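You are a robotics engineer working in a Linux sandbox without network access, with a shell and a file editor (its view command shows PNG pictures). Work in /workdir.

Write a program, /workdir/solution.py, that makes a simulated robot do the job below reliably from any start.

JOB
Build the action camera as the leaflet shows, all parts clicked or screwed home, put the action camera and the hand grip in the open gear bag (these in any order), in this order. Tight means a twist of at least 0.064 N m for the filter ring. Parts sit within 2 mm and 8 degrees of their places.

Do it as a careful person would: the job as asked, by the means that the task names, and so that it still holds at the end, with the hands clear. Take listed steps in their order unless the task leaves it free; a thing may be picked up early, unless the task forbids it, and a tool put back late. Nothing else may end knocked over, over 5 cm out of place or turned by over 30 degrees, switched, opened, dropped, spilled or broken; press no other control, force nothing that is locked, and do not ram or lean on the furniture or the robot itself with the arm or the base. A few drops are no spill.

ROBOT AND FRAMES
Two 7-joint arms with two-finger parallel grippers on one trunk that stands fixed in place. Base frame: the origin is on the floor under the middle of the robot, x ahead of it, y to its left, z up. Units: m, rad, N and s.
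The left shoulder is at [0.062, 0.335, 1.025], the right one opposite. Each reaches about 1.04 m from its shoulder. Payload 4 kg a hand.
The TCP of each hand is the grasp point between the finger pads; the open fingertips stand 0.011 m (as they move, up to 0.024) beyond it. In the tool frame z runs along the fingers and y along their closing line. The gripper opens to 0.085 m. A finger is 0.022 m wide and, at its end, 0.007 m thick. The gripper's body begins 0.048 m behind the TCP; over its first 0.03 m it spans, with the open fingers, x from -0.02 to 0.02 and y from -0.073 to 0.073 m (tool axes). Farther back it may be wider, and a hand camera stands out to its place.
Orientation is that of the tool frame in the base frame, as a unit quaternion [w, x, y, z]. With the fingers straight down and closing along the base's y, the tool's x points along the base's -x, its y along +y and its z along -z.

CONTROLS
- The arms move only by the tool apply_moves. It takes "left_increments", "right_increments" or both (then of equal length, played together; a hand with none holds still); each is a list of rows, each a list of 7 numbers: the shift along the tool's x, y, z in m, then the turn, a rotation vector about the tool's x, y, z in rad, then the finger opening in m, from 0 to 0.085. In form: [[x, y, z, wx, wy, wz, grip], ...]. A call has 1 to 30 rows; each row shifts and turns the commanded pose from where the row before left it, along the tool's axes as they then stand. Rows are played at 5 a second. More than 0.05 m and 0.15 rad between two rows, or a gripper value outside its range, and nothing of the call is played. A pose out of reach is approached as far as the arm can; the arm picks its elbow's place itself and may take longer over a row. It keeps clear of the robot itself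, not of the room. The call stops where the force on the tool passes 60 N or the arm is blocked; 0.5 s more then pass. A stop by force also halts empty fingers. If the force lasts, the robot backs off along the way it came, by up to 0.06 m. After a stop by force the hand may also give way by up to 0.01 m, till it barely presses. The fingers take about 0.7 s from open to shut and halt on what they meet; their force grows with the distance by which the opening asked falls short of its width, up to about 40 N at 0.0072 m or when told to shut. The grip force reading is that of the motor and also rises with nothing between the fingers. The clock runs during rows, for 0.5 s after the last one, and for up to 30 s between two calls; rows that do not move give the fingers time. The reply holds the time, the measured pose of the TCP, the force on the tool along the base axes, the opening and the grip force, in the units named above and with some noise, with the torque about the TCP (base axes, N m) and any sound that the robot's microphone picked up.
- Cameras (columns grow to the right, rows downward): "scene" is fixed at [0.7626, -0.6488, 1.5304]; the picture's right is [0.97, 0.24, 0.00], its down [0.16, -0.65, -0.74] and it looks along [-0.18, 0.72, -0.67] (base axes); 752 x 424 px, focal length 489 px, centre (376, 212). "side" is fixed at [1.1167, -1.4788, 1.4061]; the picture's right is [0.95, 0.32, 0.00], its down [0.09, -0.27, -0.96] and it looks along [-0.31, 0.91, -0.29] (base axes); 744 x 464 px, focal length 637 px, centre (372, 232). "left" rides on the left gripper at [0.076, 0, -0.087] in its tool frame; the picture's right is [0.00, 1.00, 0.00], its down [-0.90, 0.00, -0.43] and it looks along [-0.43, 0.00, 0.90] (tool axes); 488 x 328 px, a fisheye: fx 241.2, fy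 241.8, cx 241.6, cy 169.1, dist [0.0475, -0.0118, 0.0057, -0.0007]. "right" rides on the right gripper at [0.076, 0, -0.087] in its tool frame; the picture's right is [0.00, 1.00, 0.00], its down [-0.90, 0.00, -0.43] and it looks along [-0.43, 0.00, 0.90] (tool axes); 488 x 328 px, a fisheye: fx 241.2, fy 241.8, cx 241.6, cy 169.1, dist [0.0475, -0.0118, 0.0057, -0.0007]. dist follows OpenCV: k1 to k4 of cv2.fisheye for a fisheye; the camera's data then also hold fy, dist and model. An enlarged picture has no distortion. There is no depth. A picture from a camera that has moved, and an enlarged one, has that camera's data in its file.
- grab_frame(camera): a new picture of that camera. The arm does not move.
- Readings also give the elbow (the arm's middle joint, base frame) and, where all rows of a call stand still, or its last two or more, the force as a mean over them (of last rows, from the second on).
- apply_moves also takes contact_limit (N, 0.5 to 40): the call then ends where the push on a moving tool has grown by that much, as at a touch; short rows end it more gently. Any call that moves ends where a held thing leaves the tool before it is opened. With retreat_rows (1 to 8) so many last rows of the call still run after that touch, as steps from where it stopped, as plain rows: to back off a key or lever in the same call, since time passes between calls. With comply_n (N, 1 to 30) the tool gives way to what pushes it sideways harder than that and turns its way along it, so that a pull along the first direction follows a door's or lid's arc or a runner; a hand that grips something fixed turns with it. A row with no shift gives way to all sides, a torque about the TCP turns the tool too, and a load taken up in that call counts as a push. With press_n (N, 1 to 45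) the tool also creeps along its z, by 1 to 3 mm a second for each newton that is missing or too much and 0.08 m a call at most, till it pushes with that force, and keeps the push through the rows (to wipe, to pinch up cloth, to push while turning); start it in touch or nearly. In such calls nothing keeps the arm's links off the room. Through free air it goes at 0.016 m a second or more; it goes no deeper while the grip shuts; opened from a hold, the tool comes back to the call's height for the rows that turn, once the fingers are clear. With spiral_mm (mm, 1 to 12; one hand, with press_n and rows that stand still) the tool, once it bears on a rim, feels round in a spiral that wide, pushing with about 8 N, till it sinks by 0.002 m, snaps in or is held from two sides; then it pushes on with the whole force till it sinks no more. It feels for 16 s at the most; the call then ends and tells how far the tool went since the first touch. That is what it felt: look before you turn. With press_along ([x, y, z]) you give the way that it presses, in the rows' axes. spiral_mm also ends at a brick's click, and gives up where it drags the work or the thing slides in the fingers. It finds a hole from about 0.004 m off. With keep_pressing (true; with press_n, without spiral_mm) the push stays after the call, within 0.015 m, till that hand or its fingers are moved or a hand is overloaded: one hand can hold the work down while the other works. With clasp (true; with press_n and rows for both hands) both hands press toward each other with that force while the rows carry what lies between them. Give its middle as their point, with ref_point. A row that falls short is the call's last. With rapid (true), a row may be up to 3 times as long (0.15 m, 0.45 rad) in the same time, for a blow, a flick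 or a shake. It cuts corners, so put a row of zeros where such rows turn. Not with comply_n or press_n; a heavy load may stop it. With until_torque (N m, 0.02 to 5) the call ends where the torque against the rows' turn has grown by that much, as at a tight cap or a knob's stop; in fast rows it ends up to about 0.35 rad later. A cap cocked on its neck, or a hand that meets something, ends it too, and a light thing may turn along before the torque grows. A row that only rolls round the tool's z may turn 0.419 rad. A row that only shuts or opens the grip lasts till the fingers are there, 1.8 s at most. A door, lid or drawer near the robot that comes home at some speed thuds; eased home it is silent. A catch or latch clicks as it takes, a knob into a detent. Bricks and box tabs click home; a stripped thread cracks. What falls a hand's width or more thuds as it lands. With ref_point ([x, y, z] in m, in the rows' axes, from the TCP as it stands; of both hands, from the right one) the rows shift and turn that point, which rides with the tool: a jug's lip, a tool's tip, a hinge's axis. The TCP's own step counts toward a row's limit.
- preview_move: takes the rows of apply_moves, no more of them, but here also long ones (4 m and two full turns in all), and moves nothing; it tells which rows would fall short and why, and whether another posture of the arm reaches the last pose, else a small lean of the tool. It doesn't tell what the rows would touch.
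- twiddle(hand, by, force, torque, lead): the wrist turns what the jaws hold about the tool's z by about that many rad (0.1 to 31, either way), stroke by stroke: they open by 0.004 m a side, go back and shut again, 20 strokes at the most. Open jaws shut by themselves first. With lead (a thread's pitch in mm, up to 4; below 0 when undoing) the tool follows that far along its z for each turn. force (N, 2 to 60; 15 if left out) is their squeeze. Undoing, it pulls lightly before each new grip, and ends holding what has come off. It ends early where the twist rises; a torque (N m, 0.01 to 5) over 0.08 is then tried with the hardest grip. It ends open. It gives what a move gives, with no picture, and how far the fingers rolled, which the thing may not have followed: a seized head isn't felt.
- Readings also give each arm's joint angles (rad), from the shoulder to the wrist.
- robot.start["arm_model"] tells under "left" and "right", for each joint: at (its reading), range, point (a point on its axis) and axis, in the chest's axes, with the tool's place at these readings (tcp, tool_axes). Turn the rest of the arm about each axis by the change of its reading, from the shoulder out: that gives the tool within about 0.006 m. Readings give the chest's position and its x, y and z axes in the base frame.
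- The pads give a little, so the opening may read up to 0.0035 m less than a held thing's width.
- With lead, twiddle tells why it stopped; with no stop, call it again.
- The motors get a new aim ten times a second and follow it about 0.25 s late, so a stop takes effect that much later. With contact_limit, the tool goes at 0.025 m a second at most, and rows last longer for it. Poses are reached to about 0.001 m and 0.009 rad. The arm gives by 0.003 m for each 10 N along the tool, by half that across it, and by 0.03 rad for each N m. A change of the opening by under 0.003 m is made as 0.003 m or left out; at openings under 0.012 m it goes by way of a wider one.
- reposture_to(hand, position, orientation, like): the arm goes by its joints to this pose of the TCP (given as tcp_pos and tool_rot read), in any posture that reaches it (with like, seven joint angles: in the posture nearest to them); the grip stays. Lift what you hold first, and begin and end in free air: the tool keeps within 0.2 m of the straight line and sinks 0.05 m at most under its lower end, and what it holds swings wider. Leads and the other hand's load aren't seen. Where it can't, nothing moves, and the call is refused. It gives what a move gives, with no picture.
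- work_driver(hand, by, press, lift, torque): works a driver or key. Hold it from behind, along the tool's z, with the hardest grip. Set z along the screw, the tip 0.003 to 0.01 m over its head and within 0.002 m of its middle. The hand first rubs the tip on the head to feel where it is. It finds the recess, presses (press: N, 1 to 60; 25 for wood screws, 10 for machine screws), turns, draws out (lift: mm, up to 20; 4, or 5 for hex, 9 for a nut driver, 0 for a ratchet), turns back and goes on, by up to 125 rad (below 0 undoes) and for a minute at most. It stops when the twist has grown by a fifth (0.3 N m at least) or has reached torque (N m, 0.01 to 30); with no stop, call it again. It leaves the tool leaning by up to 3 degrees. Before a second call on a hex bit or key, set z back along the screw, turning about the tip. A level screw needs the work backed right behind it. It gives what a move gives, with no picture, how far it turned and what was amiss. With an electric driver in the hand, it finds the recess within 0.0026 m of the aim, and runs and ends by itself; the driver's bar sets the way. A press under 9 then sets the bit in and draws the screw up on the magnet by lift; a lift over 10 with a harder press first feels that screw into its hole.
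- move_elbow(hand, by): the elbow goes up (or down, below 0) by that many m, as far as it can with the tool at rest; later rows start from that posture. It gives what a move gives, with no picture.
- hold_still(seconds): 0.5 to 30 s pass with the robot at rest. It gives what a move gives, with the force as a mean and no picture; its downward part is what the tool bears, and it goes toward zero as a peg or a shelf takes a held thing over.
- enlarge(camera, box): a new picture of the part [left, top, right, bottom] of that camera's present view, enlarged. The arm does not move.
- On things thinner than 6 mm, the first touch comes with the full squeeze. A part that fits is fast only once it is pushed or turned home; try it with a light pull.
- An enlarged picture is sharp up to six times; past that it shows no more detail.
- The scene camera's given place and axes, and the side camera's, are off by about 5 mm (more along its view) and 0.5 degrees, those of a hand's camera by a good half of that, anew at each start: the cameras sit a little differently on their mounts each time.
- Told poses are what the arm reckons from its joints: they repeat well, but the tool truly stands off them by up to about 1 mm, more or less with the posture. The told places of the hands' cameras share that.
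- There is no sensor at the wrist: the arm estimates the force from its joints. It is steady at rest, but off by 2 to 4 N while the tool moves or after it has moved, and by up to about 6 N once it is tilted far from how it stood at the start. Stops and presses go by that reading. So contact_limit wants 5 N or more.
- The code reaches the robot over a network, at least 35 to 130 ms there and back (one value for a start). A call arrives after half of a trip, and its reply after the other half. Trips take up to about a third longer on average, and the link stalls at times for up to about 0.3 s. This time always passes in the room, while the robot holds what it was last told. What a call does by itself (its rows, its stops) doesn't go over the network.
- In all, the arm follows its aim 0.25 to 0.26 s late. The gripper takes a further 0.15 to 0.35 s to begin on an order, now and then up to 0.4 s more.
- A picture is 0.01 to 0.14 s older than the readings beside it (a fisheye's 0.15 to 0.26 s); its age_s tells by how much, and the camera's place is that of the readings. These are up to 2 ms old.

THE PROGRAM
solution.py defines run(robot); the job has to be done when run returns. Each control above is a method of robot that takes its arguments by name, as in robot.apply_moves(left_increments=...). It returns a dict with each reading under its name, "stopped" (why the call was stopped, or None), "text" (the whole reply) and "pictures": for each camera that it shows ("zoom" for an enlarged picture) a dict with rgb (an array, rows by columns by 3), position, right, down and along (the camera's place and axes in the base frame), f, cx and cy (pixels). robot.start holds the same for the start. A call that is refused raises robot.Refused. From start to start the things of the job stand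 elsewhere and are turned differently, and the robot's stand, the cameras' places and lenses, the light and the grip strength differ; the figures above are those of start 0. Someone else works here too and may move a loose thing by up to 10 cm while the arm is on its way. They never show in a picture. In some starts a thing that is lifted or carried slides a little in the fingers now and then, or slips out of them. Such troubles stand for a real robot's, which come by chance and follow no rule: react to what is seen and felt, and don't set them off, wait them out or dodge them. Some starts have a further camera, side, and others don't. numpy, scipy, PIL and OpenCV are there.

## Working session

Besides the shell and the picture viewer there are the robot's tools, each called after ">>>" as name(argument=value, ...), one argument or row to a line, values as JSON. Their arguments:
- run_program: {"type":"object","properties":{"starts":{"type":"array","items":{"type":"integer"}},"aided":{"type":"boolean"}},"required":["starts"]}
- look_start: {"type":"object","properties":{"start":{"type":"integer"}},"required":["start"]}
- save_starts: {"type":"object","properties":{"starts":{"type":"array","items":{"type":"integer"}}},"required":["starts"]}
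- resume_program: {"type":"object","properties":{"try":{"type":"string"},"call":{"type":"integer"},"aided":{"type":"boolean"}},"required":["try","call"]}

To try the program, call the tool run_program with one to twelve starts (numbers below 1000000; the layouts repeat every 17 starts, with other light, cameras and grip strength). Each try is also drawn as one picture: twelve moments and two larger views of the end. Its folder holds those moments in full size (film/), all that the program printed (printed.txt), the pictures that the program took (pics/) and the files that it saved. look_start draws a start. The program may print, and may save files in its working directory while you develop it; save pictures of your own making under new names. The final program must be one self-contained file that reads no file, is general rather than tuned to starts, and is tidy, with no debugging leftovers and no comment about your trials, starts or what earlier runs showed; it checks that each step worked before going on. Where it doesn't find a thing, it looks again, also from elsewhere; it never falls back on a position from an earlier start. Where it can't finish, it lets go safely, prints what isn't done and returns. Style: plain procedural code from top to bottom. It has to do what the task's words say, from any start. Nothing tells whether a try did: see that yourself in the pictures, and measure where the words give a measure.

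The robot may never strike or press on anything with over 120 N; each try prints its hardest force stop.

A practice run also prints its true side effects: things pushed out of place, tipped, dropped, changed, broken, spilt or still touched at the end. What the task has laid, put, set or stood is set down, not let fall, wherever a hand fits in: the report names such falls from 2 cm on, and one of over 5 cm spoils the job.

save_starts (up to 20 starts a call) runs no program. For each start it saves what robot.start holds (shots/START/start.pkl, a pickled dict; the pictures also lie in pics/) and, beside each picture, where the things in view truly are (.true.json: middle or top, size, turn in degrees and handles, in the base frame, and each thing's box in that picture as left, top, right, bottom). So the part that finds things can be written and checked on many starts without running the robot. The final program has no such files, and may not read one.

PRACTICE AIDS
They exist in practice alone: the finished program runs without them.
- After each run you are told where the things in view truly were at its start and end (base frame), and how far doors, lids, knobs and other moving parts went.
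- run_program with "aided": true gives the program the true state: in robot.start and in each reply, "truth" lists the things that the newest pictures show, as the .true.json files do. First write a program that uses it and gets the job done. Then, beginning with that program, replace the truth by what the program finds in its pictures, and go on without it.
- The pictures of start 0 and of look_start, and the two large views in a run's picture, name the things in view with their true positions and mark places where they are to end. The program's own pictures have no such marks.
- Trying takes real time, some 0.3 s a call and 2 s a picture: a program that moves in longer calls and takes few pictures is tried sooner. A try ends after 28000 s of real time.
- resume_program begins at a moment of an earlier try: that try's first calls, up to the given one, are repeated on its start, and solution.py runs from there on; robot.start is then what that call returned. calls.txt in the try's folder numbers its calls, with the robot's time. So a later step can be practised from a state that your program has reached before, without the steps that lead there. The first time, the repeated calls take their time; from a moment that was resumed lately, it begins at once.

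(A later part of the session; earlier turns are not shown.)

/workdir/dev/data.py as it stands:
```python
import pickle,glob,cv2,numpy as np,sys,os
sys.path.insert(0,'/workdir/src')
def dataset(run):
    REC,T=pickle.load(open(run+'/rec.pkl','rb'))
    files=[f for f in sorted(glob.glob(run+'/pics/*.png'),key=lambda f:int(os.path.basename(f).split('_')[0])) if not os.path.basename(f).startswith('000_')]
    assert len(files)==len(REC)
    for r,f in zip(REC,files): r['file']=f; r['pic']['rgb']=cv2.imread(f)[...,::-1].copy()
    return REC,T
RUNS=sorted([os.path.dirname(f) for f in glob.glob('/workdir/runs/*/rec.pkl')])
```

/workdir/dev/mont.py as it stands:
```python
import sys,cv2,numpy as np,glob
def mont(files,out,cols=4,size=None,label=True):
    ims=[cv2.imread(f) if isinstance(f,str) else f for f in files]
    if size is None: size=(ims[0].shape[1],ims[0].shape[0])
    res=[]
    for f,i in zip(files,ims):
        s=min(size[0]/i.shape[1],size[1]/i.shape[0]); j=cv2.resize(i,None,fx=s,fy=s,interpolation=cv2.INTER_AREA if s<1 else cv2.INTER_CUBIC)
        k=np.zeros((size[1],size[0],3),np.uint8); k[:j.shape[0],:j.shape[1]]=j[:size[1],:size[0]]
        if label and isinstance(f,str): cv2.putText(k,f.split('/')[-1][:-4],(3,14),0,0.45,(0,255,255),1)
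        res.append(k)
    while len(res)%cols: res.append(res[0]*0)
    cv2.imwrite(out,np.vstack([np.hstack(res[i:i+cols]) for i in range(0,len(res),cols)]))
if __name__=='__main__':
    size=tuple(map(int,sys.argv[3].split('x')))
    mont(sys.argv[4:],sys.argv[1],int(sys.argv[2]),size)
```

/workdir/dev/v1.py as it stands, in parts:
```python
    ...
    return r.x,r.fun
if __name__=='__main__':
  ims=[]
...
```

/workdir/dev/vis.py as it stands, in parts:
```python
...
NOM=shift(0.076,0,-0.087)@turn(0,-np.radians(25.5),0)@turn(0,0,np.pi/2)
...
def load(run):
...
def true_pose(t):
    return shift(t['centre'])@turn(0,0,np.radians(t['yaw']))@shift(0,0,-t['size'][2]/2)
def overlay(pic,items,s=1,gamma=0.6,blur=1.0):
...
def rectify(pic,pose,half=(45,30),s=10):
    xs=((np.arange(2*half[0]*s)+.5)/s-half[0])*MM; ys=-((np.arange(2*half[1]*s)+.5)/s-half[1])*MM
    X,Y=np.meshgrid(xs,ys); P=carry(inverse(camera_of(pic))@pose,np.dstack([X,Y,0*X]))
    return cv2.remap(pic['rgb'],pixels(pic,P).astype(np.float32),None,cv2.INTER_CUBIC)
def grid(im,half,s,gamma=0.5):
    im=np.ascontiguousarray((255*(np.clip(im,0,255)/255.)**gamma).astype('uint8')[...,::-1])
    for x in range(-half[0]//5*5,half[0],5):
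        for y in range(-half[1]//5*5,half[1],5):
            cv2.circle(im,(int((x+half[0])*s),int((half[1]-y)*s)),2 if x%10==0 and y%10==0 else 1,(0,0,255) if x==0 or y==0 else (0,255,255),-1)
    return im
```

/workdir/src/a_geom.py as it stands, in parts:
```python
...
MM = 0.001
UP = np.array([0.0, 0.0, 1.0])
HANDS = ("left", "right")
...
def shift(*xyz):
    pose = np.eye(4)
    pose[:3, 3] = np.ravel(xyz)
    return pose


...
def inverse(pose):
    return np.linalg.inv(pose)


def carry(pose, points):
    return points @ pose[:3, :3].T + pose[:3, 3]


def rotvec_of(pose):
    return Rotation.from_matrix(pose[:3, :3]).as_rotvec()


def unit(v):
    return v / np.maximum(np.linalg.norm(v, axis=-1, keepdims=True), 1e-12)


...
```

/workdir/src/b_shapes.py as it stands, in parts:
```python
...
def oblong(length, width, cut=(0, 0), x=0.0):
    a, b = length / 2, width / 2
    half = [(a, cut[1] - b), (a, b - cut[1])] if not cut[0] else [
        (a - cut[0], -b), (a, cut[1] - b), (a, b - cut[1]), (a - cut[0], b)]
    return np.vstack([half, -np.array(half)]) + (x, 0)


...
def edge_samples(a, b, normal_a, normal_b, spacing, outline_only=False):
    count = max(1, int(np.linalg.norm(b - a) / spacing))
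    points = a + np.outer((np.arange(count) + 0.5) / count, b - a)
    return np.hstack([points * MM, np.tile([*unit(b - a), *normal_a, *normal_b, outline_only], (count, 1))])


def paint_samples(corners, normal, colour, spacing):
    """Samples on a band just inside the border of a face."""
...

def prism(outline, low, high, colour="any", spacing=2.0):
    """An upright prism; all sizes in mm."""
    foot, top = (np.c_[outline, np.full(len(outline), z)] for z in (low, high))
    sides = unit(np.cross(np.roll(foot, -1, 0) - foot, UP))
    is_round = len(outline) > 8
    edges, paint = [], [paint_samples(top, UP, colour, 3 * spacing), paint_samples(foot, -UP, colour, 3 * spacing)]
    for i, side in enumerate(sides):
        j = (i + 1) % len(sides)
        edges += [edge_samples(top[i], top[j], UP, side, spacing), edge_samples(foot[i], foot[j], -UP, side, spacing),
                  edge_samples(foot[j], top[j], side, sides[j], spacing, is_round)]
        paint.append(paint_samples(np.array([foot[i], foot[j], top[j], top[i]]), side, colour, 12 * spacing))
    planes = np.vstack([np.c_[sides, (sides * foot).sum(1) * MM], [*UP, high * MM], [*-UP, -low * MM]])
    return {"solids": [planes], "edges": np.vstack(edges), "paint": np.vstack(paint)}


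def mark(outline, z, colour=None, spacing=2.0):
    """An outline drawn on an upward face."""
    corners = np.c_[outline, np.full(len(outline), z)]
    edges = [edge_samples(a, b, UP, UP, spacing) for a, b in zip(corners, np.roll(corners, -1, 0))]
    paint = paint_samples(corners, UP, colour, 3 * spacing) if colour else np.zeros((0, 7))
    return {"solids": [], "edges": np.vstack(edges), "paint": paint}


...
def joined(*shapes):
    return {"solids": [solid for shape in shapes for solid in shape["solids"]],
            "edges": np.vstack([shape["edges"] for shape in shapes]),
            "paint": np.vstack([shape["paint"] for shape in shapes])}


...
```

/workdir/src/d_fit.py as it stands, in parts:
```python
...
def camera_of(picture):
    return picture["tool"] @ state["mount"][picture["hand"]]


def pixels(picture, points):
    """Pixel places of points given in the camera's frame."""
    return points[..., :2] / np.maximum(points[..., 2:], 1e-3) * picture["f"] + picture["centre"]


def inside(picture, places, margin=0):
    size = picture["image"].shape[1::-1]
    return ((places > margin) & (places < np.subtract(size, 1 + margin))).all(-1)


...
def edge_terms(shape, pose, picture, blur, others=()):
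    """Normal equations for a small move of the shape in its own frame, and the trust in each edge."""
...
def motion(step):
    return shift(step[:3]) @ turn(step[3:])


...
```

View /tmp/m.png

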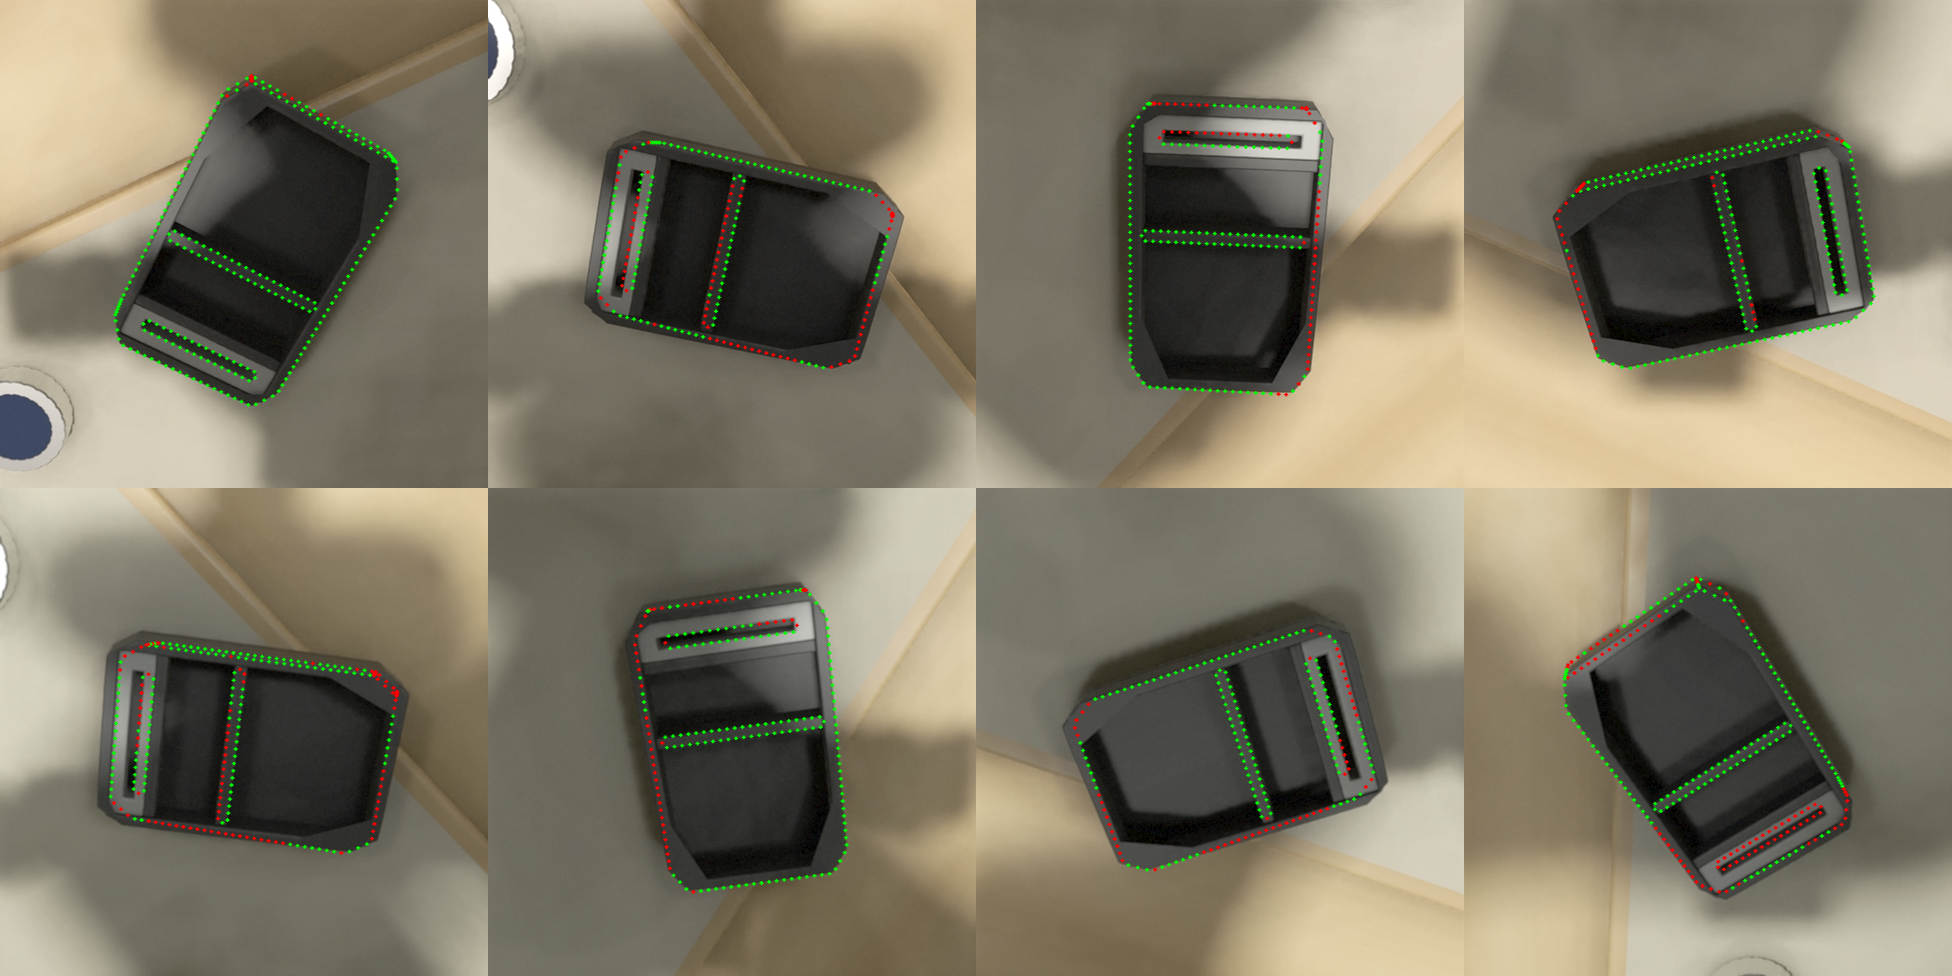

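```bash
cd /workdir; cat > src/e_search.py <<'EOF'


# ---------------------------------------------------------------- searching pictures for shapes

BINS = 12


def sharp_edges(image):
    """Mask of the sharp edges in a picture, and the direction across each."""
    dx, dy = cv2.Sobel(image, -1, 1, 0, scale=0.25), cv2.Sobel(image, -1, 0, 1, scale=0.25)
    xx, xy, yy = (cv2.GaussianBlur((a * b).sum(2), (0, 0), 0.8) for a, b in ((dx, dx), (dx, dy), (dy, dy)))
    angle = 0.5 * np.arctan2(2 * xy, xx - yy)
    steep = np.linalg.norm(dx * np.cos(angle)[..., None] + dy * np.sin(angle)[..., None], axis=2)
    rows, columns = np.indices(steep.shape, np.float32)
    beside = {k: cv2.remap(steep, columns + k * np.cos(angle), rows + k * np.sin(angle), cv2.INTER_LINEAR)
              for k in (-4, -1, 1, 4)}
    rise = steep - 1.3 * np.minimum(beside[-4], beside[4])
    mask = (steep >= np.maximum(beside[-1], beside[1])) & (rise > 0.05 * (image.mean(2) + 25))
    mask &= steep > 2.5 * np.percentile(steep, 30)
    _, labels, stats, _ = cv2.connectedComponentsWithStats(mask.astype(np.uint8))
    return mask & (stats[labels, cv2.CC_STAT_AREA] >= 8), angle


def edge_distances(picture):
    """For each edge direction, how many pixels away the nearest such edge is."""
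    if "distances" not in picture:
        mask, angle = sharp_edges(picture["image"])
        picture["distances"] = np.array([
            cv2.distanceTransform((~mask | (np.cos(2 * (angle - np.pi * k / BINS)) < 0.8)).astype(np.uint8), cv2.DIST_L2, 3)
            for k in range(BINS)])
    return picture["distances"]
EOF
cat > dev/v2.py <<'EOF'
exec(open('/workdir/dev/vis.py').read())
ims=[]
for run,tags in zip(RUNS[1:5],[('tile1','orbit','near filter ring','near camera battery'),('tile0','near lens module','far lens cap','near shutter cap'),('tile1','near action camera','far memory card','bag'),('tile1','near front cover','far filter ring','near hand grip')]):
    R,T=load(run)
    for t in tags:
        p=[r for r in R if r['tag']==t][-1]; m,a=sharp_edges(p['image']); im=(p['rgb'][...,::-1]).copy(); im[m]=(0,255,0); ims.append(im)
mont(ims,'/tmp/m.png',4)
EOF
python3 dev/v2.py
```

```text
(no output)
```

View /tmp/m.png

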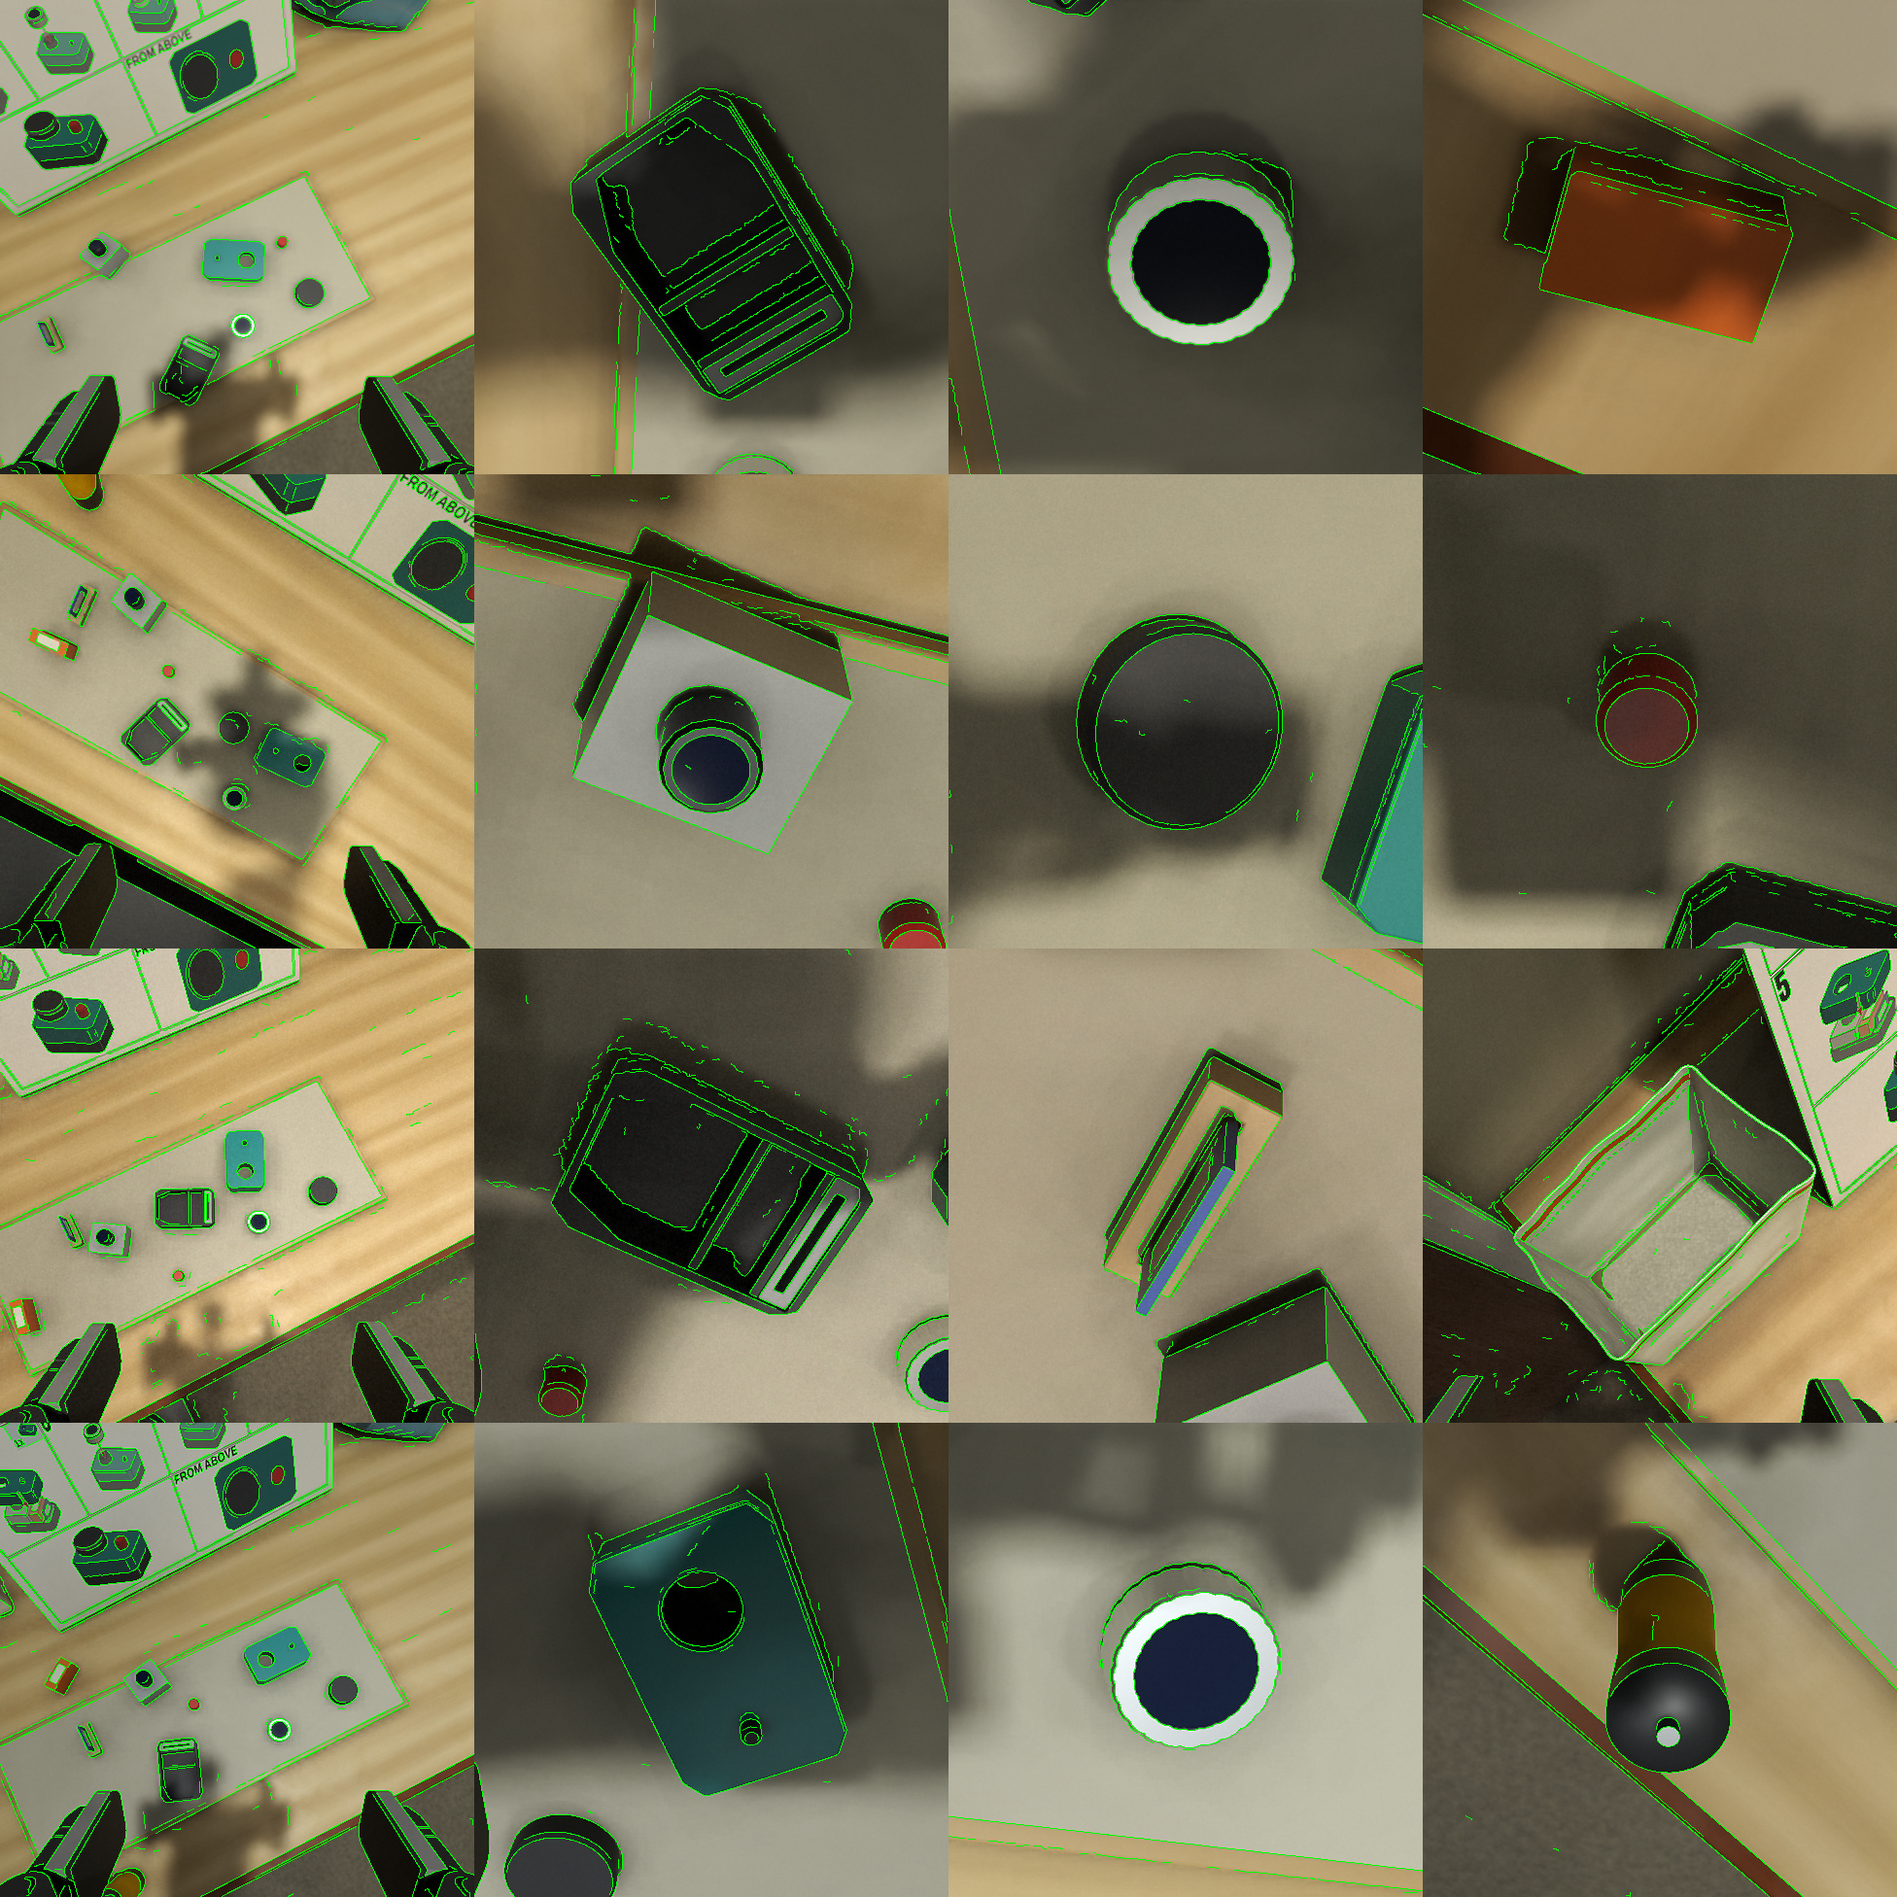

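```bash
cd /workdir; python3 - <<'EOF'
s=open('src/b_shapes.py').read()
a=s.index('def prism('); b=s.index('def mark(')
s=s[:a]+'''def block(outline, levels, colour="any", spacing=2.0):
    """A convex upright solid. A level is a height, or a height and how far the outline is set in there; in mm."""
    outward = unit(np.roll(outline, -1, 0) - outline)[:, ::-1] * (1, -1)
    mitre = outward + np.roll(outward, 1, 0)
    mitre /= (mitre * outward).sum(1, keepdims=True)
    levels = [level if isinstance(level, tuple) else (level, 0) for level in levels]
    loops = [np.c_[outline - inset * mitre, np.full(len(outline), z)] for z, inset in levels]
    bands = [unit(np.cross(np.roll(a, -1, 0) - a, b - a)) for a, b in zip(loops, loops[1:])]
    faces = [np.tile(-UP, (len(outline), 1)), *bands, np.tile(UP, (len(outline), 1))]
    edges = []
    paint = [paint_samples(loops[0], -UP, colour, 3 * spacing), paint_samples(loops[-1], UP, colour, 3 * spacing)]
    for i in range(len(outline)):
        j = (i + 1) % len(outline)
        for k, loop in enumerate(loops):
            edges.append(edge_samples(loop[i], loop[j], faces[k][i], faces[k + 1][i], spacing))
        for low, high, band in zip(loops, loops[1:], bands):
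            if high[0, 2] - low[0, 2] > spacing:
                edges.append(edge_samples(low[j], high[j], band[i], band[j], spacing, len(outline) > 8))
                paint.append(paint_samples(np.array([low[i], low[j], high[j], high[i]]), band[i], colour, 20 * spacing))
    planes = [np.c_[band, (band * loop).sum(1) * MM] for band, loop in zip(bands, loops)]
    planes = np.vstack([*planes, [*-UP, -levels[0][0] * MM], [*UP, levels[-1][0] * MM]])
    return {"solids": [planes], "edges": np.vstack(edges), "paint": np.vstack(paint)}


'''+s[b:]
s=s.replace('''def mark(outline, z, colour=None, spacing=2.0):
    """An outline drawn on an upward face."""
    corners = np.c_[outline, np.full(len(outline), z)]
    edges = [edge_samples(a, b, UP, UP, spacing) for a, b in zip(corners, np.roll(corners, -1, 0))]
''','''def mark(outline, z, colour=None, spacing=2.0):
    """An outline drawn on an upward face; of two corners, a line."""
    corners = np.c_[outline, np.full(len(outline), z)]
    ends = np.roll(corners, -1, 0) if len(corners) > 2 else corners[1:]
    edges = [edge_samples(a, b, UP, UP, spacing) for a, b in zip(corners, ends)]
''')
open('src/b_shapes.py','w').write(s)
EOF
cat >> src/e_search.py <<'EOF'


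def thinned(samples, count):
    return samples[np.random.default_rng(0).permutation(len(samples))[:count]].astype(np.float32)


def look_up(picture, maps, layer, views, points):
    """Values of the maps where the points fall in each view, and whether they fall inside."""
    height, width = maps.shape[1:]
    x, y, z = (views[:, k, :3] @ points.T + views[:, k, 3:] for k in range(3))
    scale = np.float32(picture["f"]) / np.maximum(z, np.float32(0.01))
    column, row = ((v * scale + np.float32(c + 0.5)).astype(np.int32) for v, c in zip((x, y), picture["centre"]))
    within = (column >= 0) & (column < width) & (row >= 0) & (row < height)
    index = (layer(x / z, y / z) * height + row) * width + column
    return maps.take(index, mode="clip"), within & picture["free"].take(row * width + column, mode="clip"), scale


def edge_match(shape, poses, picture, tolerance, count):
    edges = thinned(shape["edges"], count)
    views = (inverse(camera_of(picture)) @ poses).astype(np.float32)
    eyes = -(views[:, None, :3, 3] @ views[:, :3, :3])[:, 0]
    a, b = (eyes @ edges[:, k:k + 3].T > (edges[:, :3] * edges[:, k:k + 3]).sum(1) for k in (6, 9))
    dx, dy, dz = (views[:, k, :3] @ edges[:, 3:6].T for k in range(3))

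    def direction(x, y):
        return np.rint(np.arctan2(x * dz - dx, dy - y * dz) * np.float32(BINS / np.pi)).astype(np.int32) % BINS

    distance, within, scale = look_up(picture, edge_distances(picture), direction, views, edges[:, :3])
    closeness = 1 / (1 + np.minimum(distance / (scale * np.float32(tolerance) + 0.7), 10) ** 2)
    seen = within & ((a != b) | (a & (edges[:, 12] == 0)))
    return ((closeness - np.float32(0.35)) * seen).sum(1) / (shape["edges"][:, 12] == 0).mean() / len(edges)


def match(shape, poses, pictures, tolerance, count):
    chunks = np.array_split(poses, len(poses) * count // 100000 + 1)
    return np.concatenate([sum(edge_match(shape, chunk, picture, tolerance, count) for picture in pictures) for chunk in chunks])


def nudged(poses, steps, middle):
    """The poses shifted, and turned about the shape's middle, along the outer frame's axes."""
    spin = Rotation.from_rotvec(steps[:, 3:]).as_matrix()
    result = poses.copy()
    result[:, :3, :3] = spin @ poses[:, :3, :3]
    result[:, :3, 3] += steps[:, :3] + (poses[:, :3, :3] - result[:, :3, :3]) @ middle
    return result


def search(shape, starts, pictures, tolerance, limits, keep=12, finest=0.3 * MM):
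    """Breeds the starts, each within the limits, toward the poses that match best; returns those, best first."""
    points = shape["edges"][:, :3]
    middle = (points.min(0) + points.max(0)) / 2
    radius = np.linalg.norm(points - middle, axis=1).mean()
    probes = np.c_[thinned(points, 8), np.ones(8)].T
    random = np.random.default_rng(0)
    parent, steps = np.arange(len(starts)), np.zeros((len(starts), 6))
    while True:
        poses = nudged(starts[parent], steps, middle)
        score = match(shape, poses, pictures, tolerance, int(np.clip(30 * radius / tolerance, 150, 400)))
        places, best = poses[:, :3] @ probes, []
        while len(best) < keep and score.max() > -np.inf:
            best.append(score.argmax())
            score[np.linalg.norm(places - places[best[-1]], axis=1).mean(1) < 1.5 * tolerance] = -np.inf
        if tolerance < finest:
            return poses[best]
        brood = np.repeat(best, (240 / np.sqrt(1 + np.arange(len(best)))).astype(int))
        jitter = random.normal(size=(len(brood), 6)) * random.uniform(0.3, 1.3, (len(brood), 1))
        jitter *= tolerance * np.array([1, 1, 1.5, 1.5 / radius, 1.5 / radius, 1 / radius])
        parent = parent[np.r_[best, brood]]
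        steps = np.vstack([steps[best], np.clip(steps[brood] + jitter, -limits, limits)])
        tolerance *= 0.78
EOF
cat > dev/v3.py <<'EOF'
exec(open('/workdir/dev/vis.py').read())
import time
from scipy.optimize import least_squares
inner=np.array([(-34.1,-15),(-20,-21.1),(30.5,-21.1),(33.9,-18.5),(33.9,18.5),(30.5,21.1),(-20,21.1),(-34.1,15)])
BODY=joined(block(oblong(74,48,(6.5,4.3)),[0,14],'dark'),mark(oblong(3,33,x=29),14),mark(inner,14),*[mark(np.array([(x,-21),(x,21)]),14) for x in(3,5.7,21.9,24.9)])
def fit1(shape,pose,pics,blurs=(2,1.5,1.5,1,1,1)):
    for b in blurs:
        H=np.diag([1/0.01**2]*3+[1/0.1**2]*3); g=np.zeros(6); T=[]
        for p in pics:
            h,gg,t=edge_terms(shape,pose,p,b); H+=h; g+=gg; T.append(t.mean())
        pose=pose@motion(np.linalg.solve(H,g))
    return pose,np.array(T)
def starts_round(P,r,step):
    g=np.arange(-r,r+1e-6,step); return np.array([shift(x,y,0)@P for x in g for y in g])
def calib(pose,pics,own,zs=0.0002):
    pts=np.array([[-.03,-.02,.014],[.03,-.02,.014],[.03,.02,.014],[-.03,.02,.014]])
    obs=[pixels(p,carry(inverse(camera_of(p))@o,pts)) for p,o in zip(pics,own)]
    def res(x):
        M=NOM@motion(x[:6]); P=pose@motion(x[6:])
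        return np.concatenate([(pixels(p,carry(inverse(p['tool']@M)@P,pts))-o).ravel() for p,o in zip(pics,obs)]+[x[:3]/0.004,x[3:6]/0.006,[(P[2,3]-pose[2,3])/zs]])
    r=least_squares(res,np.zeros(12),x_scale=[.001]*3+[.005]*3+[.001]*3+[.005]*3)
    return r.x,r.fun
if __name__=='__main__':
  ims=[]
  for run in RUNS[1:4]:
    R,T=load(run)
    for h in HANDS:
        pics=[r for r in R if r['hand']==h and (r['tag']=='orbit' or 'action' in r['tag'])]
        P=true_pose(T['action camera']); own=[]
        t0=time.time()
        for p in pics:
            p['free']=np.ones(p['image'].shape[:2],bool)
            c=search(BODY,starts_round(P,0.009,0.0015),[p],0.0015,np.array([3,3,8,30,30,50])*MM)
            o,q=fit1(BODY,c[0],[p]); own.append(o); ims.append(overlay(p,[(BODY,o)]))
            print(h,((o[:3,3]-P[:3,3])*1000).round(1),np.degrees(rotvec_of(o@inverse(P))).round(1),q)
        x,f=calib(P,pics,own); print(x[:3]*1000,np.degrees(x[3:6]),x[6:9]*1000,np.degrees(x[9:]),'rms',f[:-7].std(),time.time()-t0)
  mont(ims[:8],'/tmp/m.png',4)
EOF
python3 dev/v3.py
```

```text
left [-3.9  0.4  4.4] [0.6 0.2 0. ] [0.841]
left [-1.2 -2.9  4.2] [ 0.8  1.  -0.1] [0.799]
left [ 3.  -1.7  5.1] [-0.3  1.3 -0.1] [0.763]
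left [2.1 2.7 5.2] [-0.5  0.6 -0.3] [0.762]
[-0.946  1.298  6.004] [ 0.096 -0.097 -0.022] [-0.286  0.002  0.014] [-0.262  0.607 -0.186] rms 0.587687630965757 1.091559648513794
right [-1.4 -1.6  2.6] [0.8 1.2 0.1] [0.791]
right [ 0.  -2.3  2.2] [ 0.7  1.5 -0.4] [0.729]
right [ 0.9 -0.3  2.4] [ 1.4  1.3 -0.5] [0.703]
right [-0.5  1.4  2.4] [-0.6 -0.1 -0.5] [0.758]
right [ 0.8 -0.2  3.1] [ 0.9 -0.3 -0. ] [0.735]
right [ 0.4 -2.4  1.6] [ 1.1  1.6 -0.6] [0.677]
[-3.552 -1.366  3.128] [-0.305  0.486  0.715] [-0.336 -0.622 -0.102] [ 0.415  0.402 -0.889] rms 1.096862426004529 1.6358375549316406
left [1.3 0.6 0.4] [-0.1  0.2 -0.1] [0.809]
left [0.1 1.9 0.3] [ 0.1  1.3 -0. ] [0.786]
left [-1.8  1.   0. ] [ 0.9  0.8 -0.4] [0.748]
left [-1.3 -0.9 -0.2] [-0.1  2.1 -0.7] [0.707]
[-0.141 -0.924 -0.291] [0.131 0.078 0.05 ] [-0.242  0.343  0.002] [-0.217  0.478 -0.274] rms 0.4427092113529098 1.0622925758361816
right [ 1.5  1.8 -3.7] [ 0.2  1.8 -0.1] [0.769]
right [-1.   1.3 -3.7] [ 0.6  1.5 -0.7] [0.713]
right [-1.9 -0.9 -2.5] [-0.2  0.4 -0.5] [0.739]
right [ 0.3 -2.2 -3.3] [-0.3  0.4 -0.5] [0.775]
right [-2.6  0.7 -2.9] [ 0.9  1.  -0.5] [0.75]
right [-1.9 -0.1 -2.3] [ 0.5  0.5 -0.6] [0.731]
[ 1.663 -0.961 -2.76 ] [-0.338  0.049 -0.088] [ 0.266 -0.144 -0.006] [-0.167  0.479 -0.357] rms 0.8256651598477869 1.5778796672821045
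left [ 0.7  0.1 -0.6] [ 0.8  0.9 -0. ] [0.822]
left [ 0.3  1.2 -0.9] [ 1.2  0.5 -0. ] [0.818]
left [-0.8  1.6 -0.9] [ 0.7 -0.5 -0.2] [0.755]
left [-1.5 -0.3 -2.1] [-0.1 -0.1 -0.2] [0.777]
[ 1.078 -0.176 -1.076] [-0.019 -0.009 -0.032] [-0.675 -0.179 -0.006] [ 0.027  0.716 -0.136] rms 0.6442011491810743 1.0306174755096436
right [-0.4  2.8 -1.2] [1.7 0.9 0.9] [0.796]
right [-2.5  1.6 -0.7] [2.  0.3 0.2] [0.771]
right [-2.3 -0.2 -0.5] [-0.2  1.2  0.6] [0.791]
right [ 0.6 -0.8 -1.1] [-0.4 -0.6  0.6] [0.775]
right [-2.8  0.4 -1.3] [1.7 0.1 0.6] [0.78]
right [-1.5 -1.1 -1. ] [0.1 0.6 0.5] [0.816]
[-2.495 -0.546 -1.177] [0.171 0.618 0.926] [-0.94  -0.488  0.049] [ 0.153  0.173 -0.069] rms 0.9172417022432385 1.2276380062103271
```

View /tmp/m.png

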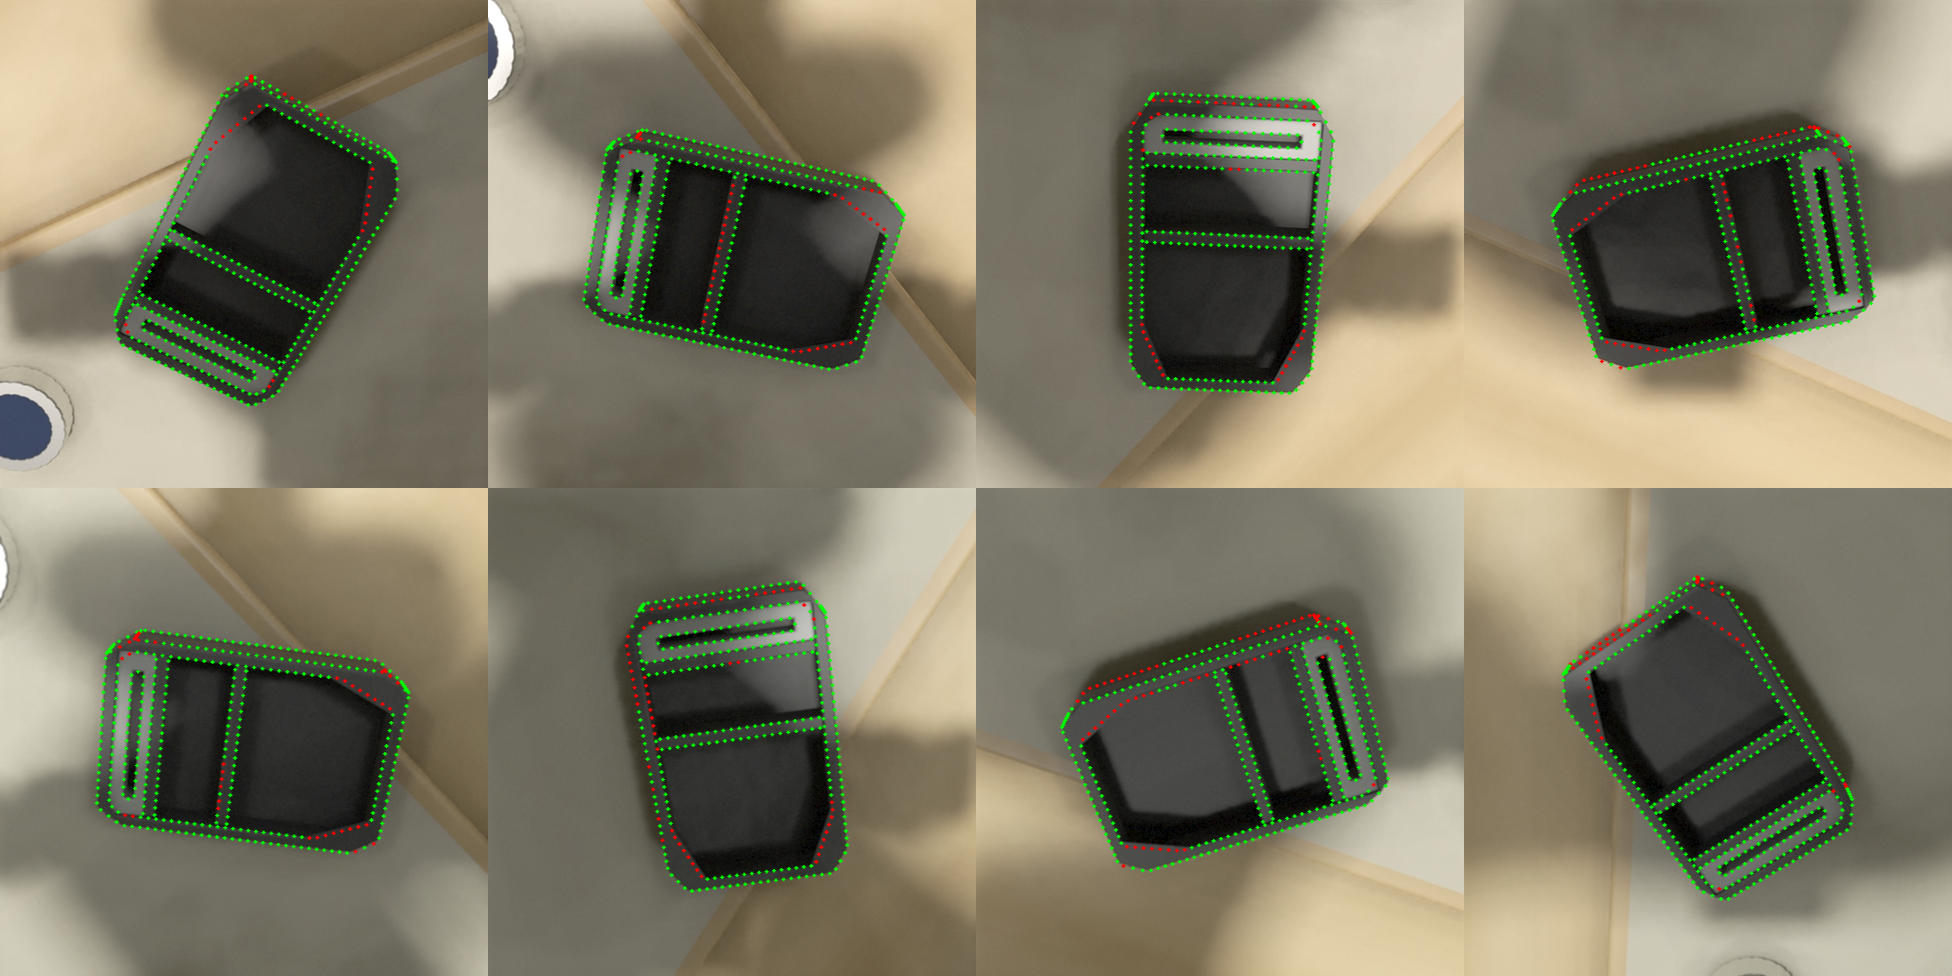

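```bash
cd /workdir; cat > dev/v4.py <<'EOF'
__name__='x'; exec(open('/workdir/dev/v3.py').read())
acc=[]; OWN={}
for run in RUNS:
    R,T=load(run)
    for p in [r for r in R if r['tag']=='orbit' or 'action' in r['tag']]:
        P=true_pose(T['action camera']); p['free']=np.ones(p['image'].shape[:2],bool)
        c=search(BODY,starts_round(P,0.009,0.0015),[p],0.0015,np.array([3,3,8,10,10,50])*MM)
        o,q=fit1(BODY,c[0],[p]); OWN[p['file']]=o
        im=rectify(p,o@shift(0,0,0.014),(42,28),20).astype(np.float32); acc.append(np.log(im+8)-np.log(im+8)[80:-80,100:-100].mean())
pickle.dump(OWN,open('/workdir/dev/own.pkl','wb'))
m=np.exp(np.mean(acc,0)); cv2.imwrite('/tmp/m.png',grid(m/m.max()*255,(42,28),20,0.7))
EOF
python3 dev/v4.py
```

```text
bash:  2450 Killed                     python3 dev/v4.py
```

View /tmp/m.png

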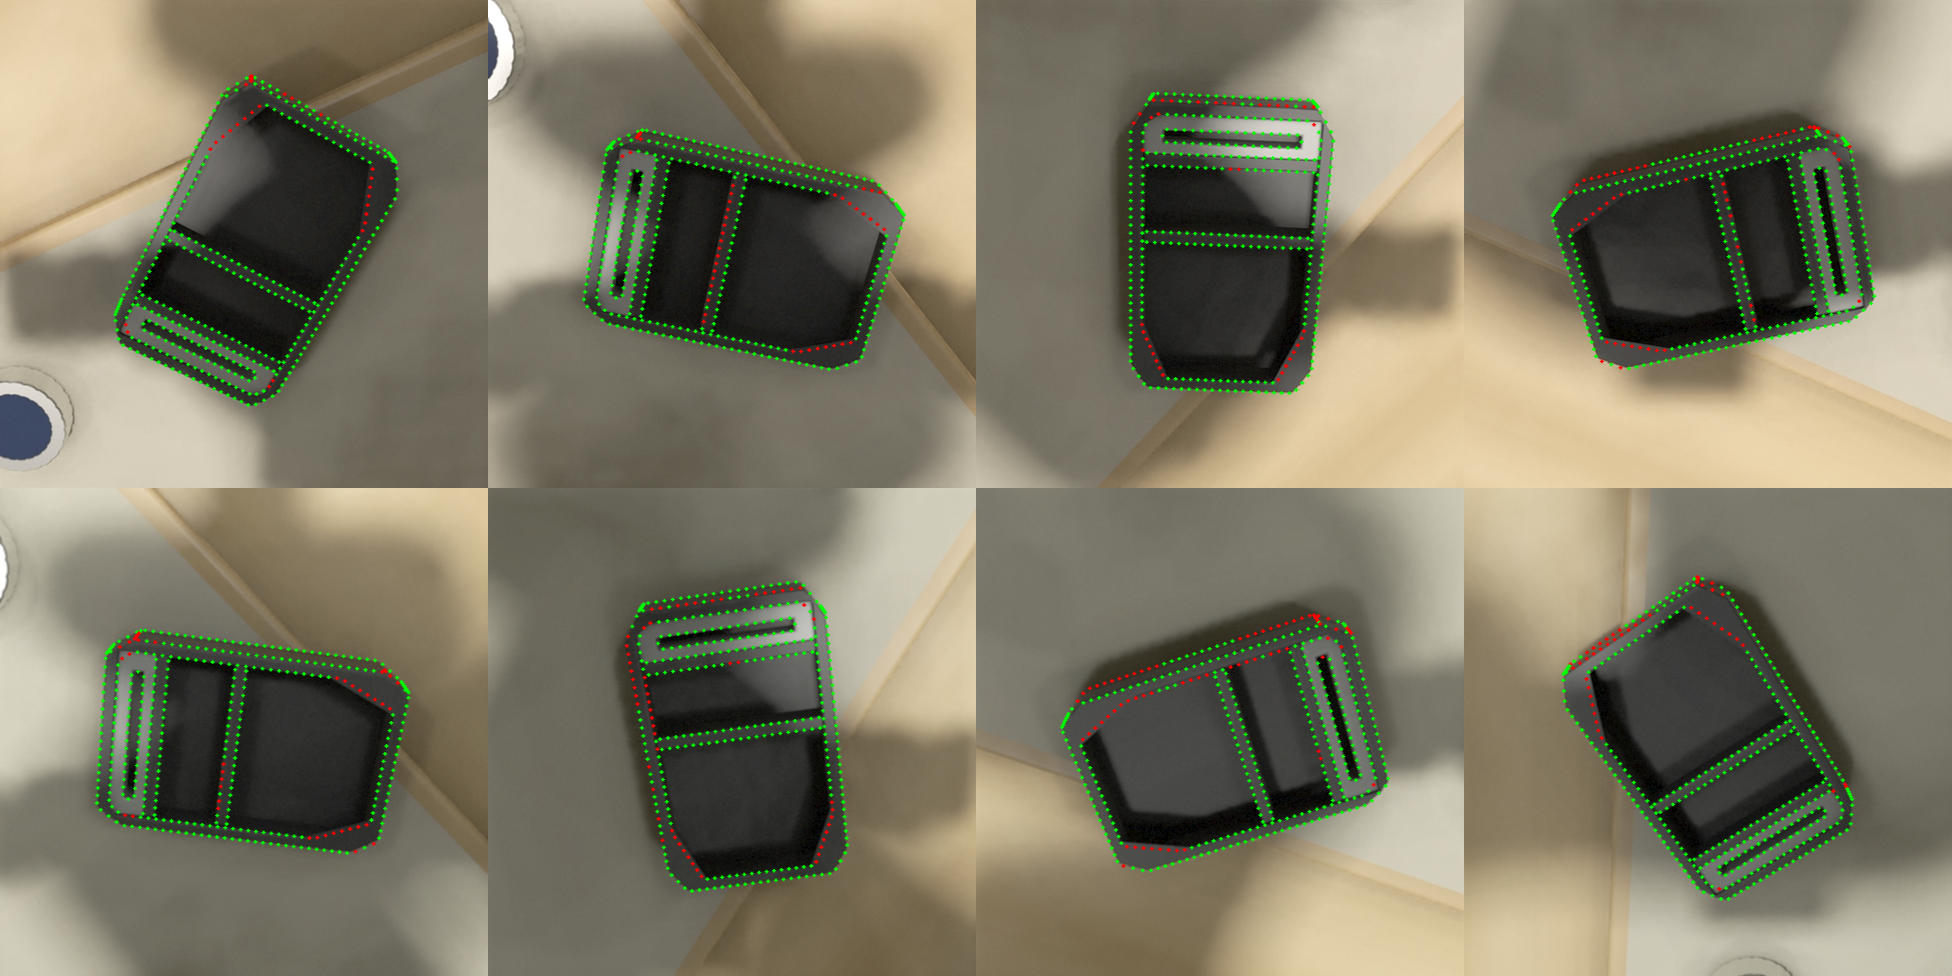

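```bash
cd /workdir; sed -i 's/^acc=\[\]/acc=0;n=0/; s/acc.append(np.log(im+8)-np.log(im+8)\[80:-80,100:-100\].mean())/acc=acc+np.log(im+8)-np.log(im+8)[80:-80,100:-100].mean(); n+=1; p.pop("distances")/; s/np.mean(acc,0)/acc\/n/' dev/v4.py; time python3 dev/v4.py
```

```text
real	0m47.088s
user	0m45.559s
sys	0m4.492s
```

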